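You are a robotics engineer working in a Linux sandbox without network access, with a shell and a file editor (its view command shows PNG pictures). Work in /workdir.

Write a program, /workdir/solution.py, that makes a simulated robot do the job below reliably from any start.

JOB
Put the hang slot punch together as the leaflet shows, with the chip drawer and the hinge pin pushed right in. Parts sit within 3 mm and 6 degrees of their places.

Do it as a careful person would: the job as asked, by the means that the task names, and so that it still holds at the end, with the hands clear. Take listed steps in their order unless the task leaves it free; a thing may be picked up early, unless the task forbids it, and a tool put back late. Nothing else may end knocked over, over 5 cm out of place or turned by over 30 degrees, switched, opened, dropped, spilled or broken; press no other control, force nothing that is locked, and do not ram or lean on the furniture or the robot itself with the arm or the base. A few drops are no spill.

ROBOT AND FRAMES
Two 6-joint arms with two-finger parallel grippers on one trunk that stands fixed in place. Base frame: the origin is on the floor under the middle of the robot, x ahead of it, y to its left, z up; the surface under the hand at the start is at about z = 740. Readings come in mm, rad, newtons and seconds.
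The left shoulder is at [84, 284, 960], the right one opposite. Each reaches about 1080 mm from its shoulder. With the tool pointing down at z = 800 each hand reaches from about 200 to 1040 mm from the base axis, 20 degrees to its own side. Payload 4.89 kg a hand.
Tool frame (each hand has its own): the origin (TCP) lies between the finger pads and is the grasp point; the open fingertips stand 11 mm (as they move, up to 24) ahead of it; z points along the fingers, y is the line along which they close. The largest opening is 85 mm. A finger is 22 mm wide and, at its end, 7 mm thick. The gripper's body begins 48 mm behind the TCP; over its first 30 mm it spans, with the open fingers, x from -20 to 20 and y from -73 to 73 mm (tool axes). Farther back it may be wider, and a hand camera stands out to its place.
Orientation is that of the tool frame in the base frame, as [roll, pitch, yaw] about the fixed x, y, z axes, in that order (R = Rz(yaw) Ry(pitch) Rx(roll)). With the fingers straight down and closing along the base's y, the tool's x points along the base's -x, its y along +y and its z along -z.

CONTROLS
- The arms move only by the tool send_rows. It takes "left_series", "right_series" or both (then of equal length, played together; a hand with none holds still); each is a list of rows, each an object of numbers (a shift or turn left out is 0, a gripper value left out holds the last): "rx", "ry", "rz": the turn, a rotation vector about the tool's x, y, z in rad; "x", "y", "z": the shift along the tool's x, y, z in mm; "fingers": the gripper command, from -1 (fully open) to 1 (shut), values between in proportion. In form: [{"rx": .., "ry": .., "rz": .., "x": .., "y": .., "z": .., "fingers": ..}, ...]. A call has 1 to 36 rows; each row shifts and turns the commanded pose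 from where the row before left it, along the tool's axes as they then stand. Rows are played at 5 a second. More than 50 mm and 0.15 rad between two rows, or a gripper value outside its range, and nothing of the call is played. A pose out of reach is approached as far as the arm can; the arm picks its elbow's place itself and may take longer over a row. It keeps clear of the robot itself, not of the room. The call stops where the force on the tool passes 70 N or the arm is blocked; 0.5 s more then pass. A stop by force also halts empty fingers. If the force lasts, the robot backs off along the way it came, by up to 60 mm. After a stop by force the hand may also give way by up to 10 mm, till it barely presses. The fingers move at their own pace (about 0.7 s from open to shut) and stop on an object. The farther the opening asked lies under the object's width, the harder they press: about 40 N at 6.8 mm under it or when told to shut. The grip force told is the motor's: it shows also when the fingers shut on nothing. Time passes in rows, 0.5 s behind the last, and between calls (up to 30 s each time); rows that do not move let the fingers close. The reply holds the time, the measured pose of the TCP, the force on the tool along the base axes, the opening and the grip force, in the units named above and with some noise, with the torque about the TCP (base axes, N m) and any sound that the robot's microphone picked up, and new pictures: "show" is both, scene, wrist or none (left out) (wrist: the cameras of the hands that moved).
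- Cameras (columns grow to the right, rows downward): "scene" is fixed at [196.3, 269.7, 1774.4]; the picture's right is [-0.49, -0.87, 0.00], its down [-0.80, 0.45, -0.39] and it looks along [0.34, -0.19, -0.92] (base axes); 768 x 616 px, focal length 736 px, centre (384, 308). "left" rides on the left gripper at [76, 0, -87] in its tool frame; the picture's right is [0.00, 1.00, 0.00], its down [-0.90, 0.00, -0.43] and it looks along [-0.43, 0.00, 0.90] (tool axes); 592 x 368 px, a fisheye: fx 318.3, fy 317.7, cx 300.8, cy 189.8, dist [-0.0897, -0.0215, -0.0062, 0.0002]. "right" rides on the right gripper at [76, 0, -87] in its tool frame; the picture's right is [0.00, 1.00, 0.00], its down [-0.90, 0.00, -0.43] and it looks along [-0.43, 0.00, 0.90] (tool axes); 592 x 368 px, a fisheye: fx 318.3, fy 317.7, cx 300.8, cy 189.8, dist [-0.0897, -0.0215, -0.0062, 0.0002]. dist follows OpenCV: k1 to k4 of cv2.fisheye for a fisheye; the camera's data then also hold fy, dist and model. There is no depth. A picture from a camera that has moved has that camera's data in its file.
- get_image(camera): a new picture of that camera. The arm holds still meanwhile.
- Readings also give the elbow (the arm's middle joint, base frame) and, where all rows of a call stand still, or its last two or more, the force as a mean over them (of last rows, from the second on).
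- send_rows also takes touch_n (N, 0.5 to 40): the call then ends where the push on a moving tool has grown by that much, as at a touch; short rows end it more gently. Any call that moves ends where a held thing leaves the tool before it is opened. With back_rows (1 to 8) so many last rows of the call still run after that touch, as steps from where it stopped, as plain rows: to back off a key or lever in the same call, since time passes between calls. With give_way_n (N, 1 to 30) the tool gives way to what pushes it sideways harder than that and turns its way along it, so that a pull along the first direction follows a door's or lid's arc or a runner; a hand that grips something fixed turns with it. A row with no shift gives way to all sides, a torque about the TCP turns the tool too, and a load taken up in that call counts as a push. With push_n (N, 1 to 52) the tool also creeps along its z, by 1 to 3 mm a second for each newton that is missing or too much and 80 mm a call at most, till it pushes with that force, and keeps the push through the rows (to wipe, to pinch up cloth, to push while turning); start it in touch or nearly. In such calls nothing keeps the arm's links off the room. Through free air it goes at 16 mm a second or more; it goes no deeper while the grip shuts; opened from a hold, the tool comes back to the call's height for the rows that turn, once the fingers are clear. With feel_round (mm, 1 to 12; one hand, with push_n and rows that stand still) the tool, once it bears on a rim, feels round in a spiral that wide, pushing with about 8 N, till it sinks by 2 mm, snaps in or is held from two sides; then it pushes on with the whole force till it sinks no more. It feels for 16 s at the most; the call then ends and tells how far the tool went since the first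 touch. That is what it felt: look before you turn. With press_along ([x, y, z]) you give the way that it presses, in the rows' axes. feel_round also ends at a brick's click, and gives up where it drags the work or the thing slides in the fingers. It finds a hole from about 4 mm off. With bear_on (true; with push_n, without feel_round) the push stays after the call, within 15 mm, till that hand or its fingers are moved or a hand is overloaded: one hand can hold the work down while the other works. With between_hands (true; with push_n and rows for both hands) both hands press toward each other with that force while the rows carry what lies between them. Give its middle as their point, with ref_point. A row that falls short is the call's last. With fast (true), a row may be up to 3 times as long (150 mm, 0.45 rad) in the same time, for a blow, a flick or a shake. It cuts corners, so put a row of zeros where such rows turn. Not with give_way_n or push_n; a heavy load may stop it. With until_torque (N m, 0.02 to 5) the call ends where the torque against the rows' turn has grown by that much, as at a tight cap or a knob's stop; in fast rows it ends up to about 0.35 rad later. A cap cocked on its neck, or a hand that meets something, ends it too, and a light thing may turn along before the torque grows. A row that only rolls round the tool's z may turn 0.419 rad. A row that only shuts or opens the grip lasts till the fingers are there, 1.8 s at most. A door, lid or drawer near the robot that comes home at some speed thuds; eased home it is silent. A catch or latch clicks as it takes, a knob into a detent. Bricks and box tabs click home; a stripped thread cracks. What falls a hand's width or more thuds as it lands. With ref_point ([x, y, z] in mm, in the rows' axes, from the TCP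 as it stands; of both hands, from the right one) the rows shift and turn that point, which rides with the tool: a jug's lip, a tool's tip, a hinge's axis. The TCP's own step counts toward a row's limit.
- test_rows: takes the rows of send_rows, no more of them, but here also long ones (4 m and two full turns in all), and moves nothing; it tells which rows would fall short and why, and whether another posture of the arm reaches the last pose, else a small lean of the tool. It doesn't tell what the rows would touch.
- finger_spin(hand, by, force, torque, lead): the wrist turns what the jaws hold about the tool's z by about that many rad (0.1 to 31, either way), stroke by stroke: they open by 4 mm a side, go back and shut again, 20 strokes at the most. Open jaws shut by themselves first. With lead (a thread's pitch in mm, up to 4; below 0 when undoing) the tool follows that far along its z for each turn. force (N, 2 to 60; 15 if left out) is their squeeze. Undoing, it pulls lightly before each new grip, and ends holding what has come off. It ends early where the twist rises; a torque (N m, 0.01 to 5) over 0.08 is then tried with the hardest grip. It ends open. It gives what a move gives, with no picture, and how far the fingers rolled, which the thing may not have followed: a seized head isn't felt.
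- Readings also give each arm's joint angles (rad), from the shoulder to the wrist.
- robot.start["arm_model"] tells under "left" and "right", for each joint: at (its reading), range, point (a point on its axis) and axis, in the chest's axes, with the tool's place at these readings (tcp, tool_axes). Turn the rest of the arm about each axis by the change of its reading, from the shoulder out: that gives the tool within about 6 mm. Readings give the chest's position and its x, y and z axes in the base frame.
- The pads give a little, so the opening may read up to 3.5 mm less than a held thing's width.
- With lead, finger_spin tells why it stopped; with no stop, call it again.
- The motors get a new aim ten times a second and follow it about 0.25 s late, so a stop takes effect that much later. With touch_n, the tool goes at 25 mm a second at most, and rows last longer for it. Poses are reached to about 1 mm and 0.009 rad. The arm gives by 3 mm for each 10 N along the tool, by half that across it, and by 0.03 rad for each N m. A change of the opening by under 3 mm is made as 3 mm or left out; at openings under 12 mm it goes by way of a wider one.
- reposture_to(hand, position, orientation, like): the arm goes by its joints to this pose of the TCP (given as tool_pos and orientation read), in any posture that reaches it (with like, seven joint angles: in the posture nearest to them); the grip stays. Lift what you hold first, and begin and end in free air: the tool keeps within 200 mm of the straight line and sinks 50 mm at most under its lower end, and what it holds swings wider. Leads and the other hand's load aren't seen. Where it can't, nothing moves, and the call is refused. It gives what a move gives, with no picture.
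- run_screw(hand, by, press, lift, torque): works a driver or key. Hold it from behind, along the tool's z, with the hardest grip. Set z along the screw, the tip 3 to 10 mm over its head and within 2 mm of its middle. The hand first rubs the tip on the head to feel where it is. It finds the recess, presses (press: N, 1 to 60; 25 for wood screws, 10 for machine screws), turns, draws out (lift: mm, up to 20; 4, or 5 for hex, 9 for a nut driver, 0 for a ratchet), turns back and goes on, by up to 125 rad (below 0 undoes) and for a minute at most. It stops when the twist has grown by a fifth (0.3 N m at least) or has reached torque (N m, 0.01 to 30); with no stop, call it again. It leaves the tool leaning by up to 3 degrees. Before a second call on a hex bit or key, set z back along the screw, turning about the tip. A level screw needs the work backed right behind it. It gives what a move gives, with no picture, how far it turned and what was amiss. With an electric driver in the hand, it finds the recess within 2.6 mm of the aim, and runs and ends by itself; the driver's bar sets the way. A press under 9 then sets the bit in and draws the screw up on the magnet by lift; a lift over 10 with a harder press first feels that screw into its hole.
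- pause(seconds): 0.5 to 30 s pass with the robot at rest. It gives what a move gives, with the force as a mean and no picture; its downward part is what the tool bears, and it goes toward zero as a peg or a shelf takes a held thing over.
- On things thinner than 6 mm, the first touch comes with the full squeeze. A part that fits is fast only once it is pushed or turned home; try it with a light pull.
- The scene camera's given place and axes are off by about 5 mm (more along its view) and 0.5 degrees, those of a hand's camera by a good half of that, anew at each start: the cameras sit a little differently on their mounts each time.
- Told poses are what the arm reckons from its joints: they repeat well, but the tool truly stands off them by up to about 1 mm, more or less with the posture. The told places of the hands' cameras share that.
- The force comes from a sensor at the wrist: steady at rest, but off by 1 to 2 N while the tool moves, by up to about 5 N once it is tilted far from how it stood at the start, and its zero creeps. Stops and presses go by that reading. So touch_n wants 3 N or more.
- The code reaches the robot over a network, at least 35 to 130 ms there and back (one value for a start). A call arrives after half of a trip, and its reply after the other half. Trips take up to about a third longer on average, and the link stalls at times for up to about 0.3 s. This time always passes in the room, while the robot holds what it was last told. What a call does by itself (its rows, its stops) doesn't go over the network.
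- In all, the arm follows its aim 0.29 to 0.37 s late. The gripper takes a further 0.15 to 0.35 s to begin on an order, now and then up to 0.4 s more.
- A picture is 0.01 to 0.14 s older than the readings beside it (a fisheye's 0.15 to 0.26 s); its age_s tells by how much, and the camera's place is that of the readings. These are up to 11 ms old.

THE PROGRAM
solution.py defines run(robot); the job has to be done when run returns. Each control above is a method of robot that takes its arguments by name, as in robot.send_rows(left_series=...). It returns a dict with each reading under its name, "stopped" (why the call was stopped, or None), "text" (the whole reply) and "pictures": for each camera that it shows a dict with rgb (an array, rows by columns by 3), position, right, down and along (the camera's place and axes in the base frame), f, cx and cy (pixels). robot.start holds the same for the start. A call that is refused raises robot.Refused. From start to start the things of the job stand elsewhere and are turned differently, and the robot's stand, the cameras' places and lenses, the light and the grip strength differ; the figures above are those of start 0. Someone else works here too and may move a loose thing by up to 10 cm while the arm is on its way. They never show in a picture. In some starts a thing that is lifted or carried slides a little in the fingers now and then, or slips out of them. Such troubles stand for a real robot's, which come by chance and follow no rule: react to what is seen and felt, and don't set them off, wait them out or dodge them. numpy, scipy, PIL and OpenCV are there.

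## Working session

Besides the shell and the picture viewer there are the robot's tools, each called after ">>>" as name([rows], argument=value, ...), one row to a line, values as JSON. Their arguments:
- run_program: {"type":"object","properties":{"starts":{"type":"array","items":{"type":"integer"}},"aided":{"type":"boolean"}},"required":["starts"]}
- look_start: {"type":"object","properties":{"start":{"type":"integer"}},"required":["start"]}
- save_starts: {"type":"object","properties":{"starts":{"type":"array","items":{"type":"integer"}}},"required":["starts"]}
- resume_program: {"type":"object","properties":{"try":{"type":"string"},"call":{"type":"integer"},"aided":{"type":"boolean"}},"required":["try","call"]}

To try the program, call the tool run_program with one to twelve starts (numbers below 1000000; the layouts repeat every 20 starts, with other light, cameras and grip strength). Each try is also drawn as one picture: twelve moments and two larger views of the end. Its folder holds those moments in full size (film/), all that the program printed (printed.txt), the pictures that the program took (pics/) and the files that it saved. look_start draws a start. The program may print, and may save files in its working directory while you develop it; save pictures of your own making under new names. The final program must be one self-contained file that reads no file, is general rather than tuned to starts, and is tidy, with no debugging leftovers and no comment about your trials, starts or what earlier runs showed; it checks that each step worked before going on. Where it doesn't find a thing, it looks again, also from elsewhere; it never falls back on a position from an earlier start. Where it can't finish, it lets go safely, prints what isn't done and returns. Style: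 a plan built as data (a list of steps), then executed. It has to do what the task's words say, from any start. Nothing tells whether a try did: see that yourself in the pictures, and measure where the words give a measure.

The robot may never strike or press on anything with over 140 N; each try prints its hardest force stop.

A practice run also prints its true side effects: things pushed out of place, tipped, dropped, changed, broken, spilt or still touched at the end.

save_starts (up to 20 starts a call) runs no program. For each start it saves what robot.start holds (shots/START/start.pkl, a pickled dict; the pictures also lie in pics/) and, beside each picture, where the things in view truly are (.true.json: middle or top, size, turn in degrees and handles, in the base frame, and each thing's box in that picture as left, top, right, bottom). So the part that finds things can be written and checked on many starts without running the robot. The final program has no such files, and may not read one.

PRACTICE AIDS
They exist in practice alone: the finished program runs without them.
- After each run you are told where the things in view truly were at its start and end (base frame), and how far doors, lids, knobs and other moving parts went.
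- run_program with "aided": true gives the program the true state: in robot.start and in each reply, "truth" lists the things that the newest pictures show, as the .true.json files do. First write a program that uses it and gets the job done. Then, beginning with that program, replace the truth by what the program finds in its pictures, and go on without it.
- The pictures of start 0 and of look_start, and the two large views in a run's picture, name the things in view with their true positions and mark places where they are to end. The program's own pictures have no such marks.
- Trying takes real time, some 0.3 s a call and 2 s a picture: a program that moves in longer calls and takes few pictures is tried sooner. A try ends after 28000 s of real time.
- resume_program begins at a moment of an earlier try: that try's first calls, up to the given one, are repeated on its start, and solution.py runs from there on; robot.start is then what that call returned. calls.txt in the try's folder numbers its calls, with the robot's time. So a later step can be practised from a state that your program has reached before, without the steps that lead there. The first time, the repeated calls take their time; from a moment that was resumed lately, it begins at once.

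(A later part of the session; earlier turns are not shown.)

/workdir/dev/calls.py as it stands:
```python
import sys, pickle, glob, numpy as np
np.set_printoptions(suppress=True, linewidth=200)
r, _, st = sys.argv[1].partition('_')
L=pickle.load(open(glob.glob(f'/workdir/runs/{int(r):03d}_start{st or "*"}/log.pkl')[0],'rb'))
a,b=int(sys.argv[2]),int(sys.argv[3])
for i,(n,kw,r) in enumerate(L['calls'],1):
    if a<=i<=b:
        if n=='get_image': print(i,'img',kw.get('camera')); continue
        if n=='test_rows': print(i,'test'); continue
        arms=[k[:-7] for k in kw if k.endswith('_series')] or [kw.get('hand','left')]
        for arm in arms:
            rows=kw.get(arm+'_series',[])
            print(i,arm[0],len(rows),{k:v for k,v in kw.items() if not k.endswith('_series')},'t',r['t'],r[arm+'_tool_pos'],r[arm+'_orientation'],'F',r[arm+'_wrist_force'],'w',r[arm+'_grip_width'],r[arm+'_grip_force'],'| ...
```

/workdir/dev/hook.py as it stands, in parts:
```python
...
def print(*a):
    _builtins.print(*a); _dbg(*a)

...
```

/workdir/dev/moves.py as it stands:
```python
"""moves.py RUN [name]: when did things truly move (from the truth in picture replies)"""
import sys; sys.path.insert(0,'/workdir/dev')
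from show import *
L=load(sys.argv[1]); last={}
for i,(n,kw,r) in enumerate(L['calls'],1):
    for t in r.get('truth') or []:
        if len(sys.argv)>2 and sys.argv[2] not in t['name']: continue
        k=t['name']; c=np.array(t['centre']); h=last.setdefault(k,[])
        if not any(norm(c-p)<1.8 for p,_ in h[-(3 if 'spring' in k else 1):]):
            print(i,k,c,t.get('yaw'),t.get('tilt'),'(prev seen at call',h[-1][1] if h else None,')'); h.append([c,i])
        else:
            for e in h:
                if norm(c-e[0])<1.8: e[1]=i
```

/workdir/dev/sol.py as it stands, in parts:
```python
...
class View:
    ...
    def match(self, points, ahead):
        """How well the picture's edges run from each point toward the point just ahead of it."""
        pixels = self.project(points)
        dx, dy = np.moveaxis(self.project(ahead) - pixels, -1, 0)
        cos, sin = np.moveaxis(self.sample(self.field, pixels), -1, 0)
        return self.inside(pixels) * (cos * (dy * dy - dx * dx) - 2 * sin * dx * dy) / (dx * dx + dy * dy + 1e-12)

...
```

>>> run_program(starts=[194,195,196,197,198,199,201,202,203,204,205,206], aided=true)

```text
start 194: the program ran to its end; ended at 1357 s after 801 calls; force stops 0; side effects: none; picture: runs/025_start194/film.png
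truly, at the start (base frame, mm): chip drawer middle [227.0, -140.0, 754.0], turned 142.0 degrees; die plate middle [294.0, 154.0, 756.0], turned -90.0 degrees; guide block middle [408.0, 154.0, 757.0], turned -90.0 degrees; return spring middle [385.0, 76.0, 754.0], turned 53.0 degrees; return spring middle [415.0, 336.0, 754.0], turned 66.0 degrees; punch head middle [480.0, 277.0, 754.0], turned -28.0 degrees; slot punch lever middle [506.0, -211.0, 753.0], turned 124.0 degrees; hinge pin middle [376.0, -232.0, 751.0], turned -16.0 degrees; punch leaflet middle [709.0, -87.0, 873.0], turned -84.0 degrees; slot punch body middle [424.0, -16.0, 781.0], turned -90.0 degrees
truly, at the end (base frame, mm): chip drawer middle [405.0, -28.0, 756.0], turned -91.0 degrees; die plate middle [416.0, -16.0, 768.0], turned -90.0 degrees; guide block middle [420.0, -16.0, 775.0], turned -91.0 degrees; return spring middle [430.0, -33.0, 788.0], turned 64.0 degrees; return spring middle [429.0, 1.0, 788.0], turned 69.0 degrees; punch head middle [425.0, -16.0, 791.0], turned -91.0 degrees; slot punch lever middle [425.0, -15.0, 808.0], turned -91.0 degrees; hinge pin middle [471.0, -24.0, 806.0], turned -91.0 degrees; slot punch body middle [426.0, -16.0, 781.0], turned -91.0 degrees
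chip drawer: injected drop at 4/29
chip drawer: injected drop at 8/29
chip drawer: the right arm was stopped: stopped in row 22 (right hand): the held thing left the tool; the commanded pose is now the measured one
die plate: injected drop at 12/13
die plate: injected drop at 15/20
guide block: injected drop at 6/12
hinge pin: injected drop at 7/20
The punch is put together.
cpu 189 pictures 176

start 195: the program ran to its end; ended at 1141 s after 622 calls; force stops 0; side effects: none; picture: runs/025_start195/film.png
truly, at the start (base frame, mm): chip drawer middle [309.0, -214.0, 754.0], turned -119.0 degrees; die plate middle [394.0, 204.0, 756.0], turned -90.0 degrees; guide block middle [508.0, 204.0, 757.0], turned -90.0 degrees; return spring middle [492.0, 328.0, 754.0], turned 47.0 degrees; return spring middle [446.0, 379.0, 754.0], turned 119.0 degrees; punch head middle [391.0, 76.0, 754.0], turned 9.0 degrees; slot punch lever middle [387.0, -332.0, 753.0], turned 94.0 degrees; hinge pin middle [497.0, -258.0, 751.0], turned 168.0 degrees; slot punch body middle [524.0, 34.0, 781.0], turned -90.0 degrees; punch leaflet middle [812.0, -1.0, 873.0], turned -84.0 degrees; grey work mat middle [482.0, 34.0, 755.0], turned -90.0 degrees
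truly, at the end (base frame, mm): chip drawer middle [506.0, 29.0, 756.0], turned -91.0 degrees; die plate middle [516.0, 42.0, 768.0], turned -91.0 degrees; guide block middle [521.0, 41.0, 775.0], turned -91.0 degrees; return spring middle [530.0, 58.0, 788.0], turned 110.0 degrees; punch head middle [526.0, 41.0, 791.0], turned -91.0 degrees; slot punch lever middle [525.0, 41.0, 808.0], turned -91.0 degrees; hinge pin middle [572.0, 33.0, 806.0], turned -91.0 degrees
die plate: injected drop at 5/13
return spring: injected drop at 8/19
return spring: injected drop at 8/17
return spring: the left arm was stopped: stopped in row 6 (left hand): the held thing left the tool; the commanded pose is now the measured one
return spring: injected drop at 6/15
punch head: injected drop at 15/25
slot punch lever: injected drop at 11/32
slot punch lever: stopped during an injected drop
The punch is put together.
cpu 112 pictures 133

start 196: the program ran to its end; ended at 959 s after 508 calls; force stops 0; side effects: none; picture: runs/025_start196/film.png
truly, at the start (base frame, mm): chip drawer middle [493.0, -232.0, 754.0], turned -88.0 degrees; die plate middle [444.0, 154.0, 756.0], turned -90.0 degrees; guide block middle [558.0, 154.0, 757.0], turned -90.0 degrees; return spring middle [418.0, 210.0, 754.0], turned -1.0 degrees; return spring middle [660.0, 251.0, 754.0], turned 7.0 degrees; punch head middle [500.0, 401.0, 751.0], turned -142.0 degrees; slot punch lever middle [527.0, -128.0, 753.0], turned -112.0 degrees; hinge pin middle [452.0, -392.0, 751.0], turned -21.0 degrees; slot punch body middle [574.0, -16.0, 781.0], turned -90.0 degrees; grey work mat middle [532.0, -16.0, 755.0], turned -90.0 degrees; punch leaflet middle [860.0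, 47.0, 873.0], turned -97.0 degrees
truly, at the end (base frame, mm): chip drawer middle [555.0, -20.0, 756.0], turned -91.0 degrees; die plate middle [566.0, -8.0, 768.0], turned -91.0 degrees; guide block middle [570.0, -8.0, 775.0], turned -91.0 degrees; return spring middle [579.0, 9.0, 788.0], turned 15.0 degrees; punch head middle [575.0, -8.0, 791.0], turned -91.0 degrees; slot punch lever middle [575.0, -8.0, 808.0], turned -90.0 degrees; hinge pin middle [621.0, -16.0, 806.0], turned -90.0 degrees
chip drawer: the chip drawer has moved
die plate: injected drop at 6/13
guide block: injected drop at 5/11
guide block: injected drop at 8/11
return spring: injected drop at 4/18
The punch is put together.
cpu 109 pictures 113

start 197: the program ran to its end; ended at 706 s after 376 calls; force stops 0; side effects: none; picture: runs/025_start197/film.png
truly, at the start (base frame, mm): chip drawer middle [383.0, -155.0, 754.0], turned 75.0 degrees; die plate middle [444.0, 304.0, 756.0], turned -90.0 degrees; guide block middle [558.0, 304.0, 757.0], turned -90.0 degrees; return spring middle [464.0, 193.0, 754.0], turned -117.0 degrees; return spring middle [384.0, 296.0, 754.0], turned 180.0 degrees; punch head middle [650.0, 441.0, 754.0], turned -65.0 degrees; slot punch lever middle [481.0, -273.0, 752.0], turned 85.0 degrees; hinge pin middle [522.0, -194.0, 751.0], turned -168.0 degrees; slot punch body middle [574.0, 134.0, 781.0], turned -90.0 degrees; punch leaflet middle [870.0, 142.0, 873.0], turned -89.0 degrees; grey work mat middle [532.0, 134.0, 755.0], turned -90.0 degrees
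truly, at the end (base frame, mm): chip drawer middle [556.0, 130.0, 756.0], turned -91.0 degrees; die plate middle [566.0, 142.0, 768.0], turned -91.0 degrees; guide block middle [571.0, 142.0, 775.0], turned -91.0 degrees; return spring middle [580.0, 158.0, 788.0], turned -110.0 degrees; punch head middle [576.0, 142.0, 791.0], turned -91.0 degrees; slot punch lever middle [575.0, 142.0, 808.0], turned -91.0 degrees; hinge pin middle [621.0, 134.0, 806.0], turned -91.0 degrees
guide block: injected drop at 7/11
The punch is put together.
cpu 63 pictures 84

start 198: the program ran to its end; ended at 1969 s after 1038 calls; force stops 0; side effects: none; picture: runs/025_start198/film.png
truly, at the start (base frame, mm): chip drawer middle [396.0, -199.0, 754.0], turned -17.0 degrees; die plate middle [444.0, 154.0, 756.0], turned -90.0 degrees; guide block middle [558.0, 154.0, 757.0], turned -90.0 degrees; return spring middle [499.0, 125.0, 754.0], turned 115.0 degrees; return spring middle [603.0, 136.0, 754.0], turned 22.0 degrees; punch head middle [624.0, 331.0, 754.0], turned -31.0 degrees; slot punch lever middle [512.0, -401.0, 753.0], turned 63.0 degrees; hinge pin middle [488.0, -291.0, 751.0], turned 17.0 degrees; slot punch body middle [574.0, -16.0, 781.0], turned -90.0 degrees; grey work mat middle [532.0, -16.0, 755.0], turned -90.0 degrees; punch leaflet middle [845.0, -48.0, 873.0], turned -91.0 degrees
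truly, at the end (base frame, mm): chip drawer middle [554.0, -26.0, 756.0], turned -89.0 degrees; die plate middle [564.0, -14.0, 768.0], turned -89.0 degrees; guide block middle [568.0, -13.0, 775.0], turned -89.0 degrees; return spring middle [578.0, 3.0, 788.0], turned -156.0 degrees; return spring middle [578.0, -30.0, 788.0], turned 25.0 degrees; punch head middle [615.0, 261.0, 764.0], turned -120.0 degrees; slot punch lever middle [512.0, -401.0, 753.0], turned 63.0 degrees; hinge pin middle [488.0, -291.0, 751.0], turned 17.0 degrees
chip drawer: injected drop at 4/21
chip drawer: the right arm was stopped: stopped in row 6 (right hand): the held thing left the tool; the commanded pose is now the measured one
chip drawer: the right arm was stopped: stopped in row 20 (right hand): the held thing left the tool; the commanded pose is now the measured one
chip drawer: injected drop at 8/10
chip drawer: the right arm was stopped: stopped in row 10 (right hand): the held thing left the tool; the commanded pose is now the measured one
return spring: injected drop at 11/11
punch head: the left arm was stopped: stopped in row 13 (left hand): the held thing left the tool; the commanded pose is now the measured one
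punch head: the punch head has moved
punch head: injected drop at 25/26
punch head: stopped during an injected drop
punch head: the fingers cannot get at the punch head
punch head: the fingers cannot get at the punch head
punch head: the fingers cannot get at the punch head
Not done: punch head, slot punch lever, hinge pin
cpu 302 pictures 235

start 199: the program ran to its end; ended at 1584 s after 829 calls; force stops 0; side effects: none; picture: runs/025_start199/film.png
truly, at the start (base frame, mm): chip drawer middle [526.0, -185.0, 754.0], turned 108.0 degrees; die plate middle [344.0, 254.0, 756.0], turned -90.0 degrees; guide block middle [458.0, 254.0, 757.0], turned -90.0 degrees; return spring middle [510.0, 391.0, 754.0], turned 132.0 degrees; return spring middle [526.0, 431.0, 754.0], turned -136.0 degrees; punch head middle [327.0, 62.0, 754.0], turned -102.0 degrees; slot punch lever middle [320.0, -58.0, 753.0], turned 54.0 degrees; hinge pin middle [304.0, -309.0, 751.0], turned 3.0 degrees; slot punch body middle [474.0, 84.0, 781.0], turned -90.0 degrees; punch leaflet middle [761.0, 64.0, 873.0], turned -91.0 degrees; grey work mat middle [432.0, 84.0, 755.0], turned -90.0 degrees
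truly, at the end (base frame, mm): chip drawer middle [455.0, 80.0, 756.0], turned -90.0 degrees; die plate middle [466.0, 92.0, 768.0], turned -90.0 degrees; guide block middle [470.0, 92.0, 775.0], turned -90.0 degrees; return spring middle [479.0, 108.0, 788.0], turned 150.0 degrees; punch head middle [475.0, 92.0, 791.0], turned -90.0 degrees; slot punch lever middle [475.0, 92.0, 808.0], turned -90.0 degrees; hinge pin middle [521.0, 85.0, 806.0], turned -90.0 degrees; slot punch body middle [476.0, 92.0, 781.0], turned -90.0 degrees
die plate: injected drop at 4/13
die plate: injected drop at 8/13
return spring: injected drop at 6/18
return spring: injected drop at 4/16
punch head: injected drop at 8/15
punch head: injected drop at 5/14
slot punch lever: injected drop at 7/28
slot punch lever: injected drop at 24/28
slot punch lever: the slot punch lever is not to be seen
slot punch lever: the slot punch lever has moved
slot punch lever: the slot punch lever has moved
The punch is put together.
cpu 337 pictures 201

start 201: the program ran to its end; ended at 1083 s after 547 calls; force stops 0; side effects: slot drawer on the floor; picture: runs/025_start201/film.png
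truly, at the start (base frame, mm): chip drawer middle [319.0, -259.0, 754.0], turned 151.0 degrees; die plate middle [394.0, 154.0, 756.0], turned -90.0 degrees; guide block middle [508.0, 154.0, 757.0], turned -90.0 degrees; return spring middle [348.0, 336.0, 754.0], turned 14.0 degrees; return spring middle [550.0, 311.0, 754.0], turned -172.0 degrees; punch head middle [574.0, 194.0, 754.0], turned -175.0 degrees; slot punch lever middle [374.0, 4.0, 753.0], turned 118.0 degrees; hinge pin middle [513.0, -337.0, 751.0], turned -106.0 degrees; slot punch body middle [524.0, -16.0, 781.0], turned -90.0 degrees; grey work mat middle [482.0, -16.0, 755.0], turned -90.0 degrees; punch leaflet middle [820.0, 39.0, 873.0], turned -84.0 degrees
truly, at the end (base frame, mm): chip drawer middle [107.0, -463.0, 8.0], turned 10.0 degrees; die plate middle [516.0, -5.0, 768.0], turned -91.0 degrees; guide block middle [520.0, -5.0, 775.0], turned -91.0 degrees; return spring middle [530.0, 12.0, 788.0], turned -165.0 degrees; punch head middle [525.0, -5.0, 791.0], turned -91.0 degrees; slot punch lever middle [525.0, -5.0, 808.0], turned -91.0 degrees; hinge pin middle [571.0, -14.0, 806.0], turned -91.0 degrees
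chip drawer: injected drop at 6/15
guide block: injected drop at 7/11
guide block: injected drop at 6/11
last look at the chip drawer: the chip drawer does not sit in its place
The punch is put together.
cpu 160 pictures 129

start 202: the program ran to its end; ended at 1387 s after 711 calls; force stops 0; side effects: none; picture: runs/025_start202/film.png
truly, at the start (base frame, mm): chip drawer middle [491.0, -131.0, 754.0], turned -8.0 degrees; die plate middle [344.0, 154.0, 756.0], turned -90.0 degrees; guide block middle [458.0, 154.0, 757.0], turned -90.0 degrees; return spring middle [284.0, 255.0, 754.0], turned -158.0 degrees; return spring middle [441.0, 84.0, 754.0], turned 32.0 degrees; punch head middle [393.0, 352.0, 754.0], turned -40.0 degrees; slot punch lever middle [325.0, 5.0, 753.0], turned 68.0 degrees; hinge pin middle [328.0, -135.0, 751.0], turned -53.0 degrees; punch leaflet middle [758.0, -101.0, 873.0], turned -79.0 degrees; slot punch body middle [474.0, -16.0, 781.0], turned -90.0 degrees; grey work mat middle [432.0, -16.0, 755.0], turned -90.0 degrees
truly, at the end (base frame, mm): chip drawer middle [455.0, -24.0, 756.0], turned -91.0 degrees; die plate middle [466.0, -12.0, 768.0], turned -91.0 degrees; guide block middle [470.0, -12.0, 775.0], turned -91.0 degrees; punch head middle [475.0, -12.0, 791.0], turned -91.0 degrees; slot punch lever middle [474.0, -12.0, 808.0], turned -92.0 degrees; hinge pin middle [520.0, -20.0, 806.0], turned -91.0 degrees; slot punch body middle [476.0, -12.0, 781.0], turned -91.0 degrees
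chip drawer: injected drop at 4/23
chip drawer: injected drop at 7/22
return spring: injected drop at 16/18
return spring: the fingers missed the return spring
return spring: injected drop at 5/25
punch head: injected drop at 7/22
punch head: stopped during an injected drop
slot punch lever: injected drop at 6/36
The punch is put together.
cpu 207 pictures 159

start 203: the program ran to its end; ended at 795 s after 423 calls; force stops 0; side effects: none; picture: runs/025_start203/film.png
truly, at the start (base frame, mm): chip drawer middle [481.0, -210.0, 754.0], turned -21.0 degrees; die plate middle [444.0, 154.0, 756.0], turned -90.0 degrees; guide block middle [558.0, 154.0, 757.0], turned -90.0 degrees; return spring middle [482.0, 369.0, 754.0], turned -132.0 degrees; return spring middle [369.0, 50.0, 754.0], turned -98.0 degrees; punch head middle [619.0, 79.0, 754.0], turned -19.0 degrees; slot punch lever middle [650.0, -131.0, 753.0], turned -39.0 degrees; hinge pin middle [549.0, -321.0, 751.0], turned -9.0 degrees; slot punch body middle [574.0, -16.0, 781.0], turned -90.0 degrees; grey work mat middle [532.0, -16.0, 755.0], turned -90.0 degrees; punch leaflet middle [847.0, 45.0, 873.0], turned -87.0 degrees
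truly, at the end (base frame, mm): chip drawer middle [556.0, -21.0, 756.0], turned -91.0 degrees; die plate middle [566.0, -9.0, 768.0], turned -91.0 degrees; guide block middle [571.0, -9.0, 775.0], turned -91.0 degrees; return spring middle [580.0, 8.0, 788.0], turned -111.0 degrees; punch head middle [576.0, -9.0, 791.0], turned -91.0 degrees; slot punch lever middle [575.0, -9.0, 808.0], turned -91.0 degrees; hinge pin middle [621.0, -17.0, 806.0], turned -91.0 degrees
return spring: injected drop at 8/13
return spring: injected drop at 17/19
punch head: injected drop at 22/23
The punch is put together.
cpu 83 pictures 95

start 204: the program ran to its end; ended at 1034 s after 558 calls; force stops 0; side effects: none; picture: runs/025_start204/film.png
truly, at the start (base frame, mm): chip drawer middle [336.0, -278.0, 754.0], turned -167.0 degrees; die plate middle [394.0, 154.0, 756.0], turned -90.0 degrees; guide block middle [508.0, 154.0, 757.0], turned -90.0 degrees; return spring middle [434.0, -12.0, 754.0], turned -171.0 degrees; return spring middle [365.0, 85.0, 754.0], turned 9.0 degrees; punch head middle [375.0, 280.0, 754.0], turned 124.0 degrees; slot punch lever middle [314.0, -168.0, 753.0], turned 6.0 degrees; hinge pin middle [553.0, -338.0, 751.0], turned 178.0 degrees; slot punch body middle [524.0, -16.0, 781.0], turned -90.0 degrees; grey work mat middle [482.0, -16.0, 755.0], turned -90.0 degrees; punch leaflet middle [776.0, -81.0, 873.0], turned -92.0 degrees
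truly, at the end (base frame, mm): chip drawer middle [508.0, -23.0, 756.0], turned -90.0 degrees; die plate middle [519.0, -11.0, 768.0], turned -90.0 degrees; guide block middle [523.0, -11.0, 775.0], turned -90.0 degrees; return spring middle [531.0, 6.0, 788.0], turned 24.0 degrees; punch head middle [528.0, -11.0, 791.0], turned -90.0 degrees; slot punch lever middle [528.0, -11.0, 808.0], turned -90.0 degrees; hinge pin middle [573.0, -18.0, 806.0], turned -90.0 degrees
die plate: injected drop at 12/13
die plate: injected drop at 24/26
guide block: injected drop at 5/12
guide block: injected drop at 8/11
return spring: injected drop at 6/9
slot punch lever: injected drop at 13/21
slot punch lever: injected drop at 8/16
The punch is put together.
cpu 125 pictures 120

start 205: the program ran to its end; ended at 1333 s after 700 calls; force stops 0; side effects: none; picture: runs/025_start205/film.png
truly, at the start (base frame, mm): chip drawer middle [496.0, -114.0, 754.0], turned -116.0 degrees; die plate middle [494.0, 254.0, 756.0], turned -90.0 degrees; guide block middle [608.0, 254.0, 757.0], turned -90.0 degrees; return spring middle [418.0, 107.0, 754.0], turned -39.0 degrees; return spring middle [683.0, 382.0, 754.0], turned -68.0 degrees; punch head middle [589.0, 492.0, 753.0], turned -66.0 degrees; slot punch lever middle [634.0, -120.0, 761.0], turned 179.0 degrees; hinge pin middle [585.0, -268.0, 751.0], turned 126.0 degrees; slot punch body middle [624.0, 84.0, 781.0], turned -90.0 degrees; grey work mat middle [582.0, 84.0, 755.0], turned -90.0 degrees; punch leaflet middle [901.0, 105.0, 873.0], turned -86.0 degrees
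truly, at the end (base frame, mm): chip drawer middle [606.0, 79.0, 756.0], turned -90.0 degrees; die plate middle [617.0, 91.0, 768.0], turned -90.0 degrees; guide block middle [621.0, 91.0, 775.0], turned -90.0 degrees; punch head middle [626.0, 91.0, 791.0], turned -90.0 degrees; slot punch lever middle [625.0, 91.0, 808.0], turned -90.0 degrees; hinge pin middle [671.0, 84.0, 806.0], turned -90.0 degrees
chip drawer: injected drop at 4/24
chip drawer: injected drop at 11/25
die plate: injected drop at 8/13
die plate: injected drop at 11/19
guide block: injected drop at 6/11
guide block: injected drop at 11/11
return spring: injected drop at 6/16
punch head: injected drop at 17/23
The punch is put together.
cpu 191 pictures 160

start 206: the program ran to its end; ended at 1934 s after 995 calls; force stops 0; side effects: none; picture: runs/025_start206/film.png
truly, at the start (base frame, mm): chip drawer middle [422.0, -22.0, 754.0], turned 96.0 degrees; die plate middle [394.0, 254.0, 756.0], turned -90.0 degrees; guide block middle [508.0, 254.0, 757.0], turned -90.0 degrees; return spring middle [465.0, 256.0, 754.0], turned 8.0 degrees; return spring middle [614.0, 143.0, 754.0], turned -45.0 degrees; punch head middle [309.0, 191.0, 754.0], turned -179.0 degrees; slot punch lever middle [384.0, -332.0, 751.0], turned -76.0 degrees; hinge pin middle [339.0, -111.0, 749.0], turned 176.0 degrees; punch leaflet middle [787.0, 26.0, 873.0], turned -85.0 degrees; slot punch body middle [524.0, 84.0, 781.0], turned -90.0 degrees
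truly, at the end (base frame, mm): chip drawer middle [504.0, 76.0, 756.0], turned -89.0 degrees; die plate middle [514.0, 88.0, 768.0], turned -90.0 degrees; guide block middle [518.0, 88.0, 775.0], turned -89.0 degrees; return spring middle [527.0, 72.0, 788.0], turned -80.0 degrees; return spring middle [549.0, 112.0, 774.0], turned -109.0 degrees; punch head middle [308.0, 190.0, 754.0], turned -178.0 degrees; slot punch lever middle [384.0, -333.0, 751.0], turned -75.0 degrees; hinge pin middle [339.0, -111.0, 749.0], turned 176.0 degrees
chip drawer: injected drop at 29/38
guide block: injected drop at 10/11
guide block: injected drop at 8/23
return spring: injected drop at 8/10
return spring: the fingers missed the return spring
return spring: injected drop at 16/17
return spring: the return spring is not to be seen
return spring: the return spring has moved
return spring: injected drop at 9/9
return spring: the fingers cannot get at the return spring
return spring: the fingers cannot get at the return spring
return spring: the fingers cannot get at the return spring
return spring: the fingers cannot get at the return spring
Not done: return spring, punch head, slot punch lever, hinge pin
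cpu 803 pictures 271
```

```bash
cd /workdir; python3 dev/moves.py 25_201 drawer | head; grep -v "cover\|^.[0-9]*.     [a-z]" runs/025_start201/debug.txt | awk '/== chip/{c++} c>=1' | cut -c1-210 | sed -n 1,48p; echo ...; tail -32 runs/025_start201/debug.txt | grep -v cover | cut -c1-210
```

```text
1 chip drawer [ 319. -259.  754.] 151.0 0 (prev seen at call None )
73 chip drawer [ 118. -447.   27.] 25.0 24 (prev seen at call 72 )
74 chip drawer [ 107. -463.    8.] 10.0 0 (prev seen at call 73 )
[56] == chip drawer
[63] found chip drawer [ 319.6 -258.4  754.3] [-0.006  0.002  1.   ] -119 [0.7  0.88] 0.75
[63]    grasp cost inf
[64]    grasp cost 7.1
[66] pick right [ 288.4 -241.   771.7] [0.16 0.27 0.  ] -29 (0, -82.3, 9) 41.8 moved [-0.3  0.1  0.3] [0.7  0.88 0.8 ]
[71] grip 22.1 41.5 [-0.3  0.1 -0.1] [-0.195 -0.     0.072  0.     0.001  0.   ]
[72] set down chip drawer [ 392.20298257 -186.31116461  745.53150176] 3.1
[73]    !! heard: thud
[74] chip drawer: injected drop at 6/15
[76] == clearing the left hand
[76] == clearing the right hand
[77] == chip drawer
[83] found die plate [394.1 154.  755.2] [ 0.004 -0.002  1.   ] 0 [0.72 0.71] 0.71
[89] found guide block [507.8 153.9 756.7] [-0.003  0.002  1.   ] 0 [0.83 0.74] 0.76
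[89]    neighbour punch head [574.3 194.5 753.1] [574.9 194.8 752.6] 0.83
[95] found punch head [574.5 194.5 752.5] [-0.539  0.008  0.842] -85 [0.77 0.75] 0.76
[95]    neighbour guide block [507.8 153.9 756.7] [508.  153.8 756.6] 0.91
[101] found slot punch lever [373.8   3.8 752.6] [ 0.14  -0.009  0.99 ] -152 [0.84 0.68] 0.72
[108]    likely []
[133] mat [482.283 -16.406 745.538   0.001   0.001   0.001] [0.8  0.81 0.76 0.72 0.85 0.84 0.84 0.78] 0.81
[133]    likely []
[140]   track chip drawer [0.29 0.13 0.09 0.06 0.02 0.06 0.05 0.07] [-0.097  0.103 -0.042 -0.    -0.    -0.   ]
[140] found chip drawer [504.  -27.3 755.9] [0.003 0.001 1.   ] 0 [0.49 0.35] 0.46
[146] found chip drawer [557.2 -14.1 826.3] [-0.998 -0.018 -0.057] 16 [0.36 0.43] 0.33
[152] found chip drawer [504.9  33.3 767.7] [ 0.999 -0.034 -0.007] 11 [0.36 0.42] 0.34
[158]   track chip drawer [0.29 0.18 0.   0.07 0.03 0.05 0.06 0.04 0.08 0.03 0.11 0.13 0.06 0.07 0.07] [ 0.109  0.279  0.393 -0.001 -0.     0.   ]
[158] found chip drawer [504.3 -27.1 756.2] [0.003 0.    1.   ] 0 [0.2  0.35] 0.46
[164]   push 6 6.6 [-0.4  0.1 -0.2] [0.8 0.3 1.6] [503.8  43.6 779.5] None
[165]   push 9 9.9 [-0.1 -0.3 -0.5] [0.9 0.2 1.5] [503.8  43.6 779.5] None
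[166]   push 12 12.9 [ 0.  -0.4 -0.8] [0.9 0.2 1.7] [503.8  43.6 779.5] None
[167]   push 15 16.2 [ 0.1 -0.4  0.1] [1.  0.3 1.6] [503.8  43.6 779.5] None
[168]   push 18 18.9 [ 0.  -3.4 -0.3] [1.2 2.  1.3] [503.9  43.9 779.5] None
[169]   push 21 20.3 [-0.9 -7.9  0. ] [0.8 5.6 1.3] [503.8  45.  779.3] None
[170]   push 24 21.6 [ -0.4 -11.9   0.2] [0.6 9.4 1.1] [504.1  46.3 779.4] None
[171]   push 27 23.0 [  0.  -17.4   0.9] [ 0.9 13.3  1.2] [504.   47.4 779.4] None
[175] == die plate
[182] found die plate [394.1 153.9 755.1] [-0.005 -0.004  1.   ] 0 [0.76 0.84] 0.78
[183]    grasp cost 0.0
[185] pick left [394.3 154.1 771.3] [-0. -0.  0.] 0 (-13, 0, 2) 77 moved [0.1 0.2 0.2] [0.76 0.84 0.76]
[191] grip 57.1 37.7 [ 0.4 -0.2  0.6] [ 0.008 -0.     0.127 -0.     0.002 -0.   ]
[197]   measure [0.77 0.84] slip [-0.048 -0.098  0.041 -0.008 -0.005 -0.002] body [0.83 0.72] [524.338 -13.559 745.698   0.001  -0.001  -0.002]
[200]   off [ 0.759  1.457 -8.016 -0.011  0.009  0.002] left [ 0.029 -0.731 -0.699  0.001 -0.002 -0.002]
[201]   gap 33.3 force [0.2 1.9 0.2] [0.1 0.9 0. ] free
[202]   gap 1.9 force [-0.4 -0.4  1.6] [ 0.2  1.  -0.2] STOP
[208]   track die plate [0.8  0.53 0.2  0.21 0.24 0.19] [ 0.138 -0.076 -0.41  -0.004  0.006  0.   ]
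[208]   inspect die plate 0.8 [0.13 0.39] [-0.41   0.157  0.007] [0.76 0.68] [524.145 -13.625 745.826  -0.001  -0.001  -0.001]
[208] == guide block
[215] found guide block [508.1 153.9 756.6] [ 0.002 -0.001  1.   ] 0 [0.91 0.88] 0.89
...
[456]   push 18 8.6 [  1.8 -28.7   1.8] [-0.1 20.3  1.5] [569.6  52.3 822.8] None
[464]   track hinge pin [0.72 0.33 0.21 0.25 0.21 0.08] [-0.238 -0.102 -0.461  0.     0.    -0.   ]
[464]   inspect hinge pin 0.72 [0.09 0.19] [0.102 0.519 0.   ] [0.63 0.82] [526.048  -7.697 746.036   0.001   0.001  -0.02 ]
[464] == last look at the chip drawer
[470]   track chip drawer [0.28 0.13 0.12 0.09 0.13 0.04] [ 0.17   0.169  0.084 -0.     0.     0.   ]
[470]   inspect chip drawer 0.28 [0.07 0.2 ] [-0.169  0.189  0.   ] [0.79 0.79] [526.216  -7.723 745.783   0.     -0.001  -0.021]
[470] last look at the chip drawer: the chip drawer does not sit in its place
[470] == chip drawer
[477]   track chip drawer [0.25 0.13 0.07 0.06 0.1  0.04 0.05 0.02 0.04 0.13 0.08 0.06] [-0.079 -0.234 -0.191  0.    -0.    -0.   ]
[477] found chip drawer [505.4 -19.9 755.8] [0.    0.001 1.   ] -1 [0.32 0.46] 0.42
[483]    likely []
[489]   track chip drawer [ 0.25  0.13  0.03  0.1   0.08 -0.    0.05  0.05  0.27  0.17  0.11  0.22] [ -0.526 -33.178   0.972  -0.016   0.      0.013]
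[489] found chip drawer [505.4 -52.7 757.6] [ 0.002 -0.016  1.   ] 0 [0.6  0.47] 0.44
[514] mat [482.248 -16.181 745.513   0.001   0.001   0.001] [0.78 0.77 0.78 0.71 0.81 0.78 0.74 0.74] 0.77
[514]    likely []
[521]   track chip drawer [0.36 0.12 0.21 0.09 0.04 0.04 0.04 0.12] [-0.384  0.447 -0.223  0.    -0.    -0.001]
[521] found chip drawer [505.4 -19.3 755.8] [0.    0.001 1.   ] -1 [0.51 0.48] 0.53
[527]   push 6 6.7 [ 0.2 -0.7 -0.1] [0.4 0.5 0.9] [507.3  50.9 778.6] None
[528]   push 9 10.3 [ 0.3 -0.4 -0.7] [0.4 0.8 1.1] [507.3  50.9 778.6] None
[529]   push 12 12.8 [ 0.1 -0.4 -0.4] [0.2 0.5 1.2] [507.3  50.9 778.6] None
[530]   push 15 16.1 [ 0.3  0.  -0.2] [0.3 0.6 1.1] [507.3  50.9 778.6] None
[531]   push 18 17.8 [ 0.1 -5.3  0.2] [0.4 0.6 1. ] [507.3  50.8 778.7] None
[532]   push 21 19.6 [ -1.3 -10.6   0.9] [0.6 3.9 1. ] [507.3  51.9 778.5] None
[533]   push 24 21.2 [ -1.2 -15.6   1.2] [1.  8.5 1.3] [507.4  53.4 778.7] None
[534]   push 27 23.1 [ -1.9 -20.5   1.4] [ 0.8 14.5  1.3] [507.3  54.7 778.7] None
[539] == last look at the hinge pin
[545]   track hinge pin [0.72 0.35 0.22 0.24 0.23 0.1 ] [-0.353 -0.304 -0.462  0.     0.    -0.   ]
[545]   inspect hinge pin 0.72 [0.13 0.2 ] [0.304 0.582 0.   ] [0.67 0.81] [526.23   -4.222 745.894   0.001  -0.     -0.024]
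[545] == clearing the left hand
[546] == clearing the right hand
[547] The punch is put together.
[547] cpu 160 pictures 129
```

```bash
cd /workdir; for k in "chip drawer" "die plate" "guide block" "return spring" "punch head" "slot punch lever" "hinge pin"; do echo -n "$k: "; cat runs/0{16,17,19,20,21,22,25}_start*/debug.txt | grep "inspect $k" | sed "s/.*inspect $k //" | awk '{print $1}' | sort -n | awk '{a[NR]=$1} END{for(i=1;i<=10;i++) printf "%s ", a[i]; print "| 10%", a[int(NR/10)], "med", a[int(NR/2)], "n", NR}'; done; echo; grep -h "track" runs/0{16,17,19,20,21,22,25}_start*/debug.txt -A1 | grep -B1 "found" | grep track | sed 's/.*track //' | awk -F'[][]' '{n=split($2,a," "); m=-1; for(i=1;i<=n;i++) if(a[i]>m){m=a[i];j=i}; print $1, m, j}' | sort | awk '{k=$1" "$2; s[k]=s[k]" "$(NF-1)"@"$NF} END{for(k in s) print k":"s[k]}' | cut -c1-420
```

```text
chip drawer: 0.28 0.55 0.61 0.63 0.63 0.64 0.64 0.64 0.65 0.65 | 10% 0.66 med 0.71 n 164
die plate: 0.67 0.7 0.7 0.71 0.72 0.72 0.72 0.72 0.72 0.73 | 10% 0.72 med 0.76 n 81
guide block: 0.66 0.67 0.67 0.68 0.68 0.69 0.69 0.7 0.7 0.7 | 10% 0.7 med 0.74 n 82
return spring: 0.37 0.41 0.41 0.41 0.41 0.42 0.42 0.42 0.43 0.43 | 10% 0.45 med 0.53 n 163
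punch head: 0.67 0.68 0.69 0.69 0.71 0.71 0.71 0.71 0.72 0.72 | 10% 0.71 med 0.75 n 79
slot punch lever: 0.65 0.67 0.72 0.72 0.72 0.72 0.73 0.73 0.73 0.74 | 10% 0.73 med 0.78 n 80
hinge pin: 0.14 0.54 0.56 0.57 0.58 0.6 0.6 0.6 0.64 0.64 | 10% 0.6 med 0.7 n 83

hinge pin: 0.25@1
die plate: 0.74@1
punch head: 0.16@3 0.74@1
return spring: 0.05@1 0.08@1 0.09@1 0.09@1 0.09@1 0.09@3 0.1@1 0.1@1 0.1@1 0.1@1 0.1@2 0.1@7 0.1@7 0.1@7 0.11@1 0.11@1 0.11@1 0.11@1 0.11@4 0.12@1 0.12@1 0.12@1 0.12@3 0.13@1 0.13@1 0.14@1 0.14@1 0.14@2 0.15@1 0.15@1 0.15@2 0.16@1 0.16@1 0.16@1 0.17@1 0.18@1 0.19@1
chip drawer: 0.07@1 0.08@1 0.08@5 0.09@1 0.13@8 0.21@7 0.21@8 0.25@1 0.27@9 0.29@1 0.29@1 0.36@1 0.4@9 0.43@7 0.8@1
slot punch: 0.22@5 0.23@2 0.27@2 0.29@2 0.33@1
```

```bash
cd /workdir; python3 dev/moves.py 25_198 head | tail -12; grep -v "cover\|^.[0-9]*.     [a-z]" runs/025_start198/debug.txt | awk '/== punch head/{c++} c>=3' | cut -c1-190 | sed -n 1,50p
```

```text
979 punch head [591. 274. 863.] -120.0 119 (prev seen at call 978 )
980 punch head [590. 275. 779.] -120.0 119 (prev seen at call 979 )
981 punch head [590. 275. 773.] -120.0 119 (prev seen at call 980 )
982 punch head [615. 260. 764.] -120.0 168 (prev seen at call 981 )
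1006 punch head [590. 275. 862.] -120.0 120 (prev seen at call 1005 )
1007 punch head [591. 275. 778.] -120.0 120 (prev seen at call 1006 )
1008 punch head [590. 275. 773.] -120.0 120 (prev seen at call 1007 )
1009 punch head [615. 261. 764.] -120.0 168 (prev seen at call 1008 )
1033 punch head [590. 274. 863.] -120.0 120 (prev seen at call 1032 )
1034 punch head [590. 274. 780.] -120.0 120 (prev seen at call 1033 )
1035 punch head [590. 275. 773.] -120.0 120 (prev seen at call 1034 )
1036 punch head [615. 261. 764.] -120.0 168 (prev seen at call 1035 )
[632] == punch head
[638] found punch head [607.3 202.7 765.4] [ 0.    -0.83   0.558] -116 [0.59 0.64] 0.57
[638]    grasp cost inf
[638]    grasp cost inf
[640]    grasp cost 38.2
[642] pick left [618.9 196.3 785.9] [0.15 0.32 0.  ] 154 (-4, 0, 4) 68.5 moved [-0.5 -0.5  0.8] [0.58 0.64 0.6 ]
[647] grip 48.0 38.1 [-1.   0.5  0.5] [ 0.427 -0.     0.191 -0.    -0.001 -0.   ]
[648] set down punch head [591.33345961 273.60246985 745.64518507] 30.6
[659]    likely [([549.0, 286.0, 769.0], 0.71)]
[665] found punch head [546.4 285.7 769. ] [1.    0.001 0.008] 179 [0.71 0.66] 0.64
[665]    grasp cost inf
[665]    grasp cost inf
[666]    grasp cost 117.5
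[668] pick left [564.1 287.7 787. ] [-0.06  0.62  0.  ] 6 (3, 0, 4) 77 moved [ 0.1  0.2 -0. ] [0.71 0.66 0.55]
[673] grip 57.2 38.0 [0.4 1.  0.6] [ 0.139 -0.    -0.211  0.     0.    -0.   ]
[674] set down punch head [591.33345961 273.60246985 745.64518507] 36.5
[677] punch head: injected drop at 25/26
[679] == clearing the left hand
[680] == clearing the right hand
[680] == punch head
[686]    likely [([589.0, 281.0, 766.0], 0.49)]
[692] found punch head [590.  280.7 763.5] [ 0.207  0.001 -0.978] 150 [0.83 0.84] 0.8
[692]    grasp cost inf
[692]    grasp cost inf
[694]    grasp cost 220.4
[696] pick left [585.4 283.3 769.1] [0.26 0.45 0.  ] -30 (3, 0, 4) 77 moved [ 0.1 -0.1 -0.1] [0.83 0.84 0.69]
[701] grip 57.2 38.2 [-0.4  0.4  0.8] [-0.041  0.    -0.057  0.    -0.002 -0.   ]
[702] set down punch head [591.33345961 273.60246985 745.64518507] 84.4
[703]    !! stopped in row 5 (left hand): the held thing left the tool; the commanded pose is now the measured one
[703] punch head: stopped during an injected drop
[705] == clearing the left hand
[706] == clearing the right hand
[706] == punch head
[712]    likely [([589.0, 282.0, 766.0], 0.5)]
[718] found punch head [589.2 281.8 763.2] [ 0.207  0.009 -0.978] 150 [0.88 0.73] 0.74
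[718]    grasp cost inf
[718]    grasp cost inf
[720]    grasp cost 224.0
[722] pick left [584.6 284.  770. ] [0.27 0.45 0.  ] -30 (3, 0, 4) 77 moved [-0.2 -0.3  0.5] [0.88 0.71 0.73]
[727] grip 56.8 38.0 [0.3 1.1 0.3] [-0.273 -0.    -0.457 -0.    -0.002 -0.   ]
[728] set down punch head [591.33345961 273.60246985 745.64518507] 84.4
[739]    likely [([617.0, 259.0, 765.0], 0.54)]
[745] found punch head [617.2 259.3 763.6] [ 0.205 -0.001 -0.979] 150 [0.9  0.64] 0.67
[745]    grasp cost inf
[745]    grasp cost inf
[747]    grasp cost 225.2
[749] pick left [614.7 260.5 769.2] [0.21 0.36 0.  ] -30 (3, 0, 4) 77 moved [-0.1 -0.2  0.1] [0.9  0.64 0.76]
[754] grip 56.8 38.3 [-0.4  0.8  0.8] [-0.212 -0.     0.121 -0.    -0.002 -0.   ]
[755] set down punch head [591.33345961 273.60246985 745.64518507] 87.4
[766]    likely [([616.0, 258.0, 766.0], 0.52)]
```

```bash
cd /workdir; python3 dev/calls.py 25_198 727 732 | cut -c1-150; python3 dev/moves.py 25_206 spring | tail -8;  grep -v "cover\|^.[0-9]*.     [a-z]" runs/025_start206/debug.txt | awk '/== return spring/{c++} c>=8' | cut -c1-170 | sed -n 1,26p
```

```text
727 l 1 {} t 1388.3 [584.3, 284.4, 769.7] [3.138, -0.525, 2.613] F [0.3, 1.1, 0.3] w 56.8 38.0 | oF [-0.5, -0.8, -1.2] 
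728 test
729 l 18 {} t 1392.9 [585.2, 277.7, 863.7] [-3.138, 0.784, 2.62] F [-0.9, -1.2, -1.0] w 56.8 38.6 | oF [0.0, 0.0, -1.3] 
730 l 19 {'touch_n': 10} t 1397.4 [585.2, 277.5, 777.4] [-3.14, 0.784, 2.62] F [-0.9, -1.6, -0.2] w 56.8 38.3 | oF [0.1, 0.0, -1.3] 
731 l 9 {'touch_n': 4} t 1399.9 [584.8, 277.6, 769.9] [-3.14, 0.784, 2.62] F [-1.2, -1.1, -0.8] w 56.8 38.7 | oF [0.2, -0.2, -1.3] 
732 l 1 {} t 1401.2 [584.8, 277.6, 769.9] [-3.14, 0.784, 2.62] F [-0.9, -1.4, 1.1] w 68.4 0.0 | oF [0.2, -0.2, -1.3] 
496 return spring [591. 120. 754.] -92.0 0 (prev seen at call 496 )
497 return spring [527.  72. 825.] -81.0 0 (prev seen at call 496 )
502 return spring [527.  73. 818.] -81.0 0 (prev seen at call 501 )
503 return spring [528.  72. 815.] -80.0 0 (prev seen at call 502 )
503 return spring [591. 120. 754.] -92.0 0 (prev seen at call 503 )
506 return spring [527.  72. 808.] -80.0 0 (prev seen at call 505 )
507 return spring [527.  72. 788.] -80.0 0 (prev seen at call 506 )
760 return spring [549. 112. 774.] -109.0 0 (prev seen at call 760 )
[765] == return spring
[771]    likely [([506.0, 272.0, 753.0], 0.38), ([312.0, -90.0, 753.0], 0.38), ([506.0, 234.0, 753.0], 0.36), ([668.0, 226.0, 753.0], 0.34), ([332.0, 218.0, 753.0], 0.23)
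[777]   track return spring [0.09 0.04 0.05 0.09 0.08 0.06 0.04] [-0.695 -0.253  0.227 -0.009  0.053  0.002]
[777] found return spring [549.  113.1 773.1] [ 0.002 -0.004  1.   ] 12 [0.58 0.62] 0.34
[783] found return spring [506.  274.  751.9] [-1.  0. -0.] -168 [0.17 0.21] 0.07
[790] found return spring [ 306.2 -102.8  746.5] [-1.    -0.    -0.001] -28 [0.37 0.42] 0.37
[815] mat [482.112  84.154 745.402   0.001   0.001   0.   ] [0.76 0.75 0.76 0.7  0.73 0.7  0.68 0.71] 0.73
[815]    likely [([506.0, 234.0, 753.0], 0.4), ([506.0, 272.0, 753.0], 0.3), ([576.0, 132.0, 753.0], 0.27), ([322.0, 224.0, 753.0], 0.23), ([470.0, 130.0, 753.0], 0.21)]
[821] found return spring [510.  240.1 751.8] [-1. -0.  0.] -2 [0.36 0.36] 0.14
[827] found return spring [509.4 267.9 751.6] [-1.  0. -0.] -4 [0.36 0.34] 0.13
[833] found return spring [548.8 112.7 773.3] [ 0.001 -0.002  1.   ] -149 [0.74 0.68] 0.85
[833]    grasp cost inf
[833]    grasp cost inf
[833]    grasp cost inf
[833]    grasp cost inf
[833] return spring: the fingers cannot get at the return spring
[833] == clearing the left hand
[834] == clearing the right hand
[834] == return spring
[840]   track return spring [ 0.16  0.06  0.06  0.06  0.07  0.03 -0.01] [ 0.484 -0.091 -1.158 -0.023  0.011  0.001]
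[840] found return spring [548.6 112.6 773.5] [-0.     0.001  1.   ] 52 [0.73 0.51] 0.43
[846]    likely [([668.0, 226.0, 753.0], 0.34), ([482.0, 132.0, 753.0], 0.28), ([560.0, 132.0, 753.0], 0.26), ([506.0, 234.0, 753.0], 0.25), ([332.0, 218.0, 753.0], 0.21)
[852]   track return spring [0.11 0.11 0.09 0.1  0.07 0.08 0.09] [-0.323 -0.205  0.668  0.006 -0.027  0.004]
[852] found return spring [548.4 113.3 775.2] [-0.002  0.002  1.   ] 10 [0.67 0.45] 0.45
[858] found return spring [670.2 229.1 748.5] [-0. -0.  1.] -2 [0.18 0.14] 0.07
[864] found return spring [489.3 141.3 751.3] [-1.  0. -0.] -177 [0.21 0.35] 0.08
```

View /workdir/runs/025_start206/film.png

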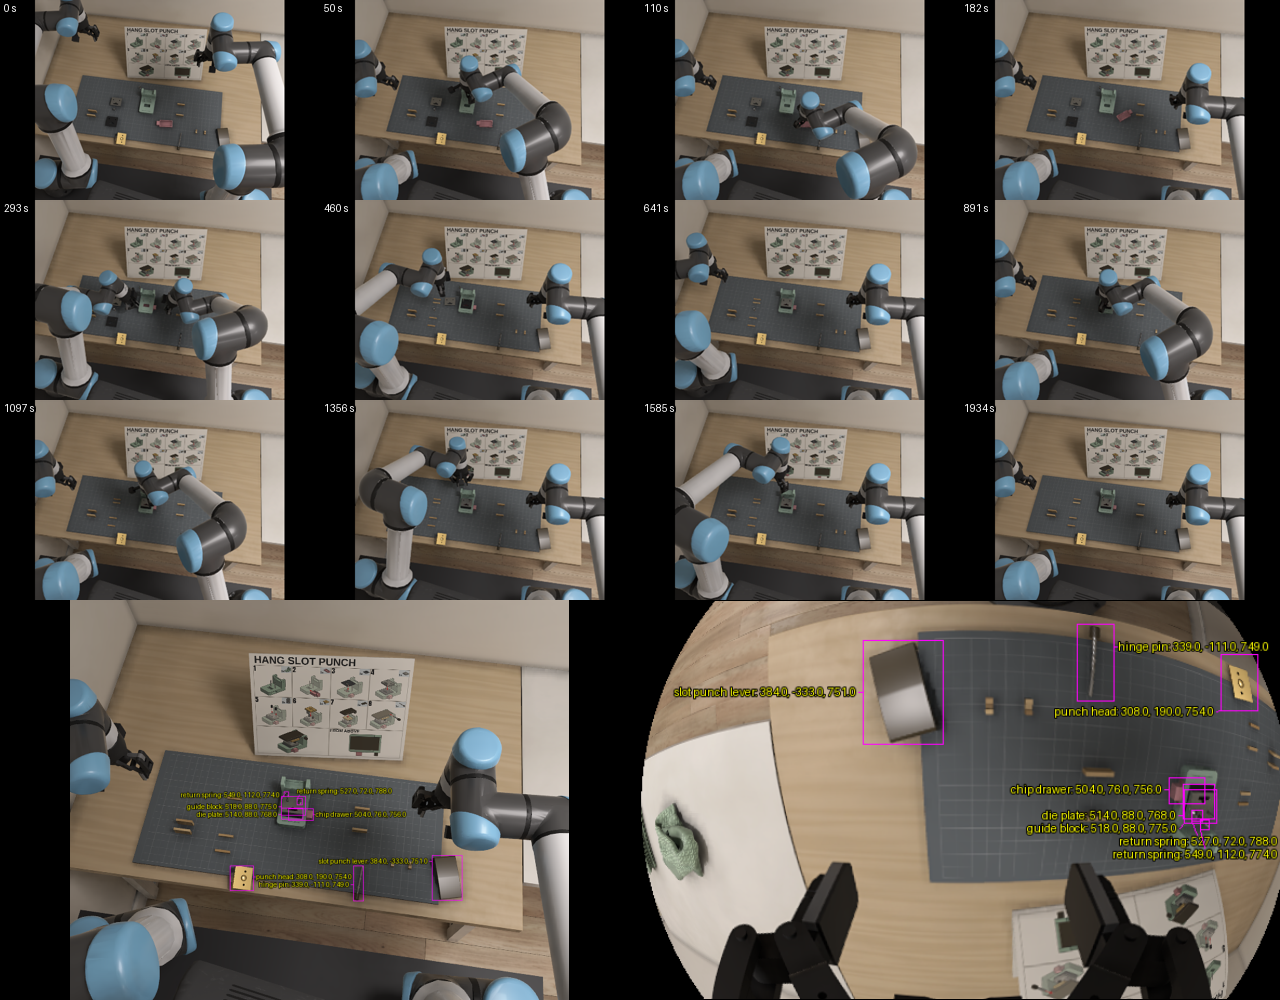

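```bash
cd /workdir; cat > tmp/odd.py <<'EOF'
import re, glob, sys, numpy as np
for d in sorted(glob.glob(f'/workdir/runs/{sys.argv[1]}_start*')):
    L = open(d + '/debug.txt').read().split('\n'); out = []
    for i, l in enumerate(L):
        m = re.match(r'\[(\d+)\] found (.*?) \[(.*?)\] \[(.*?)\] (\S+) \[.*\] (\S+)', l)
        if m and float(m[6]) > 0.47:
            c, up = np.array(m[3].split(), float), np.array(m[4].split(), float); name = m[2].split()[-1]
            tilt = np.degrees(np.arccos(up[2]))
            if name == 'spring': odd = 20 < tilt < 160 or c[2] > 760
            elif name == 'pin': odd = abs(up[1]) > 0.2 or c[2] > 760
            else: odd = tilt > 40 or c[2] > 768
            if odd:
                nxt = ' '.join(re.sub(r'^\[\d+\] ', '', x).split()[0] + (re.sub(r'.*cost ', '', x) if 'cost' in x else '') for x in L[i+1:i+12] if re.match(r'\[\d+\] (set down|pick|   grasp|  inspect)', x)).replace('grasp', '')
                out.append(f'   {m[1]} {name} z{c[2]:.0f} up{up.round(1)} -> {nxt}')
    print(d[-3:]); print('\n'.join(out[:9])) if out else 0
EOF
python3 tmp/odd.py 025
```

```text
194
   336 drawer z753 up[ 0.  -0.1 -1. ] -> inf 218.8 pick set 74.3
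195
   504 lever z774 up[-0. -1. -0.] -> inf inf 118.3 pick set
196
197
198
   570 spring z753 up[-1.  0. -0.] -> 118.8 pick inspect
   627 head z769 up[-0.   0.9  0.4] -> inf inf 42.4 pick inf inf
   638 head z765 up[ 0.  -0.8  0.6] -> inf inf 38.2 pick set inf inf
   665 head z769 up[1. 0. 0.] -> inf inf 117.5 pick set
   692 head z764 up[ 0.2  0.  -1. ] -> inf inf 220.4 pick set
   718 head z763 up[ 0.2  0.  -1. ] -> inf inf 224.0 pick set inf inf
   745 head z764 up[ 0.2 -0.  -1. ] -> inf inf 225.2 pick set inf inf
   772 head z764 up[ 0.2 -0.  -1. ] -> inf inf 225.3 pick set inf inf
   799 head z763 up[ 0.2  0.  -1. ] -> inf inf 228.8 pick set
199
   660 lever z813 up[ 0.   0.2 -1. ] -> inf inf 282.4 pick
   686 lever z809 up[0. 0. 1.] -> 1.0 pick
   742 lever z785 up[ 0.7 -0.   0.7] -> 18.0 pick inspect
201
202
   210 drawer z759 up[ 0.4 -0.  -0.9] -> inf 279.2 pick set 2.7
   383 spring z752 up[-1. -0. -0.] -> inf inf 124.9 pick
   403 spring z752 up[-1. -0.  0.] -> 226.0 pick
   429 spring z751 up[-1.  0. -0.] -> inf inf 123.0 pick set 95.5 pick
   461 spring z751 up[-1. -0. -0.] -> 95.5 pick inspect
203
   215 spring z751 up[-1.  0.  0.] -> 97.0 pick inspect
   333 head z790 up[0. 0. 1.] -> 1.8 pick inspect
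204
205
   585 head z756 up[-0.7 -0.   0.8] -> 12.8 pick inspect
206
   487 spring z788 up[0. 0. 1.] -> 17.0 pick inspect
   833 spring z773 up[ 0. -0.  1.] -> inf inf inf inf
   897 spring z774 up[ 0. -0.  1.] -> inf inf inf inf inf
   904 spring z774 up[ 0. -0.  1.] -> inf inf inf inf
   994 spring z774 up[0. 0. 1.] -> inf inf inf inf
```

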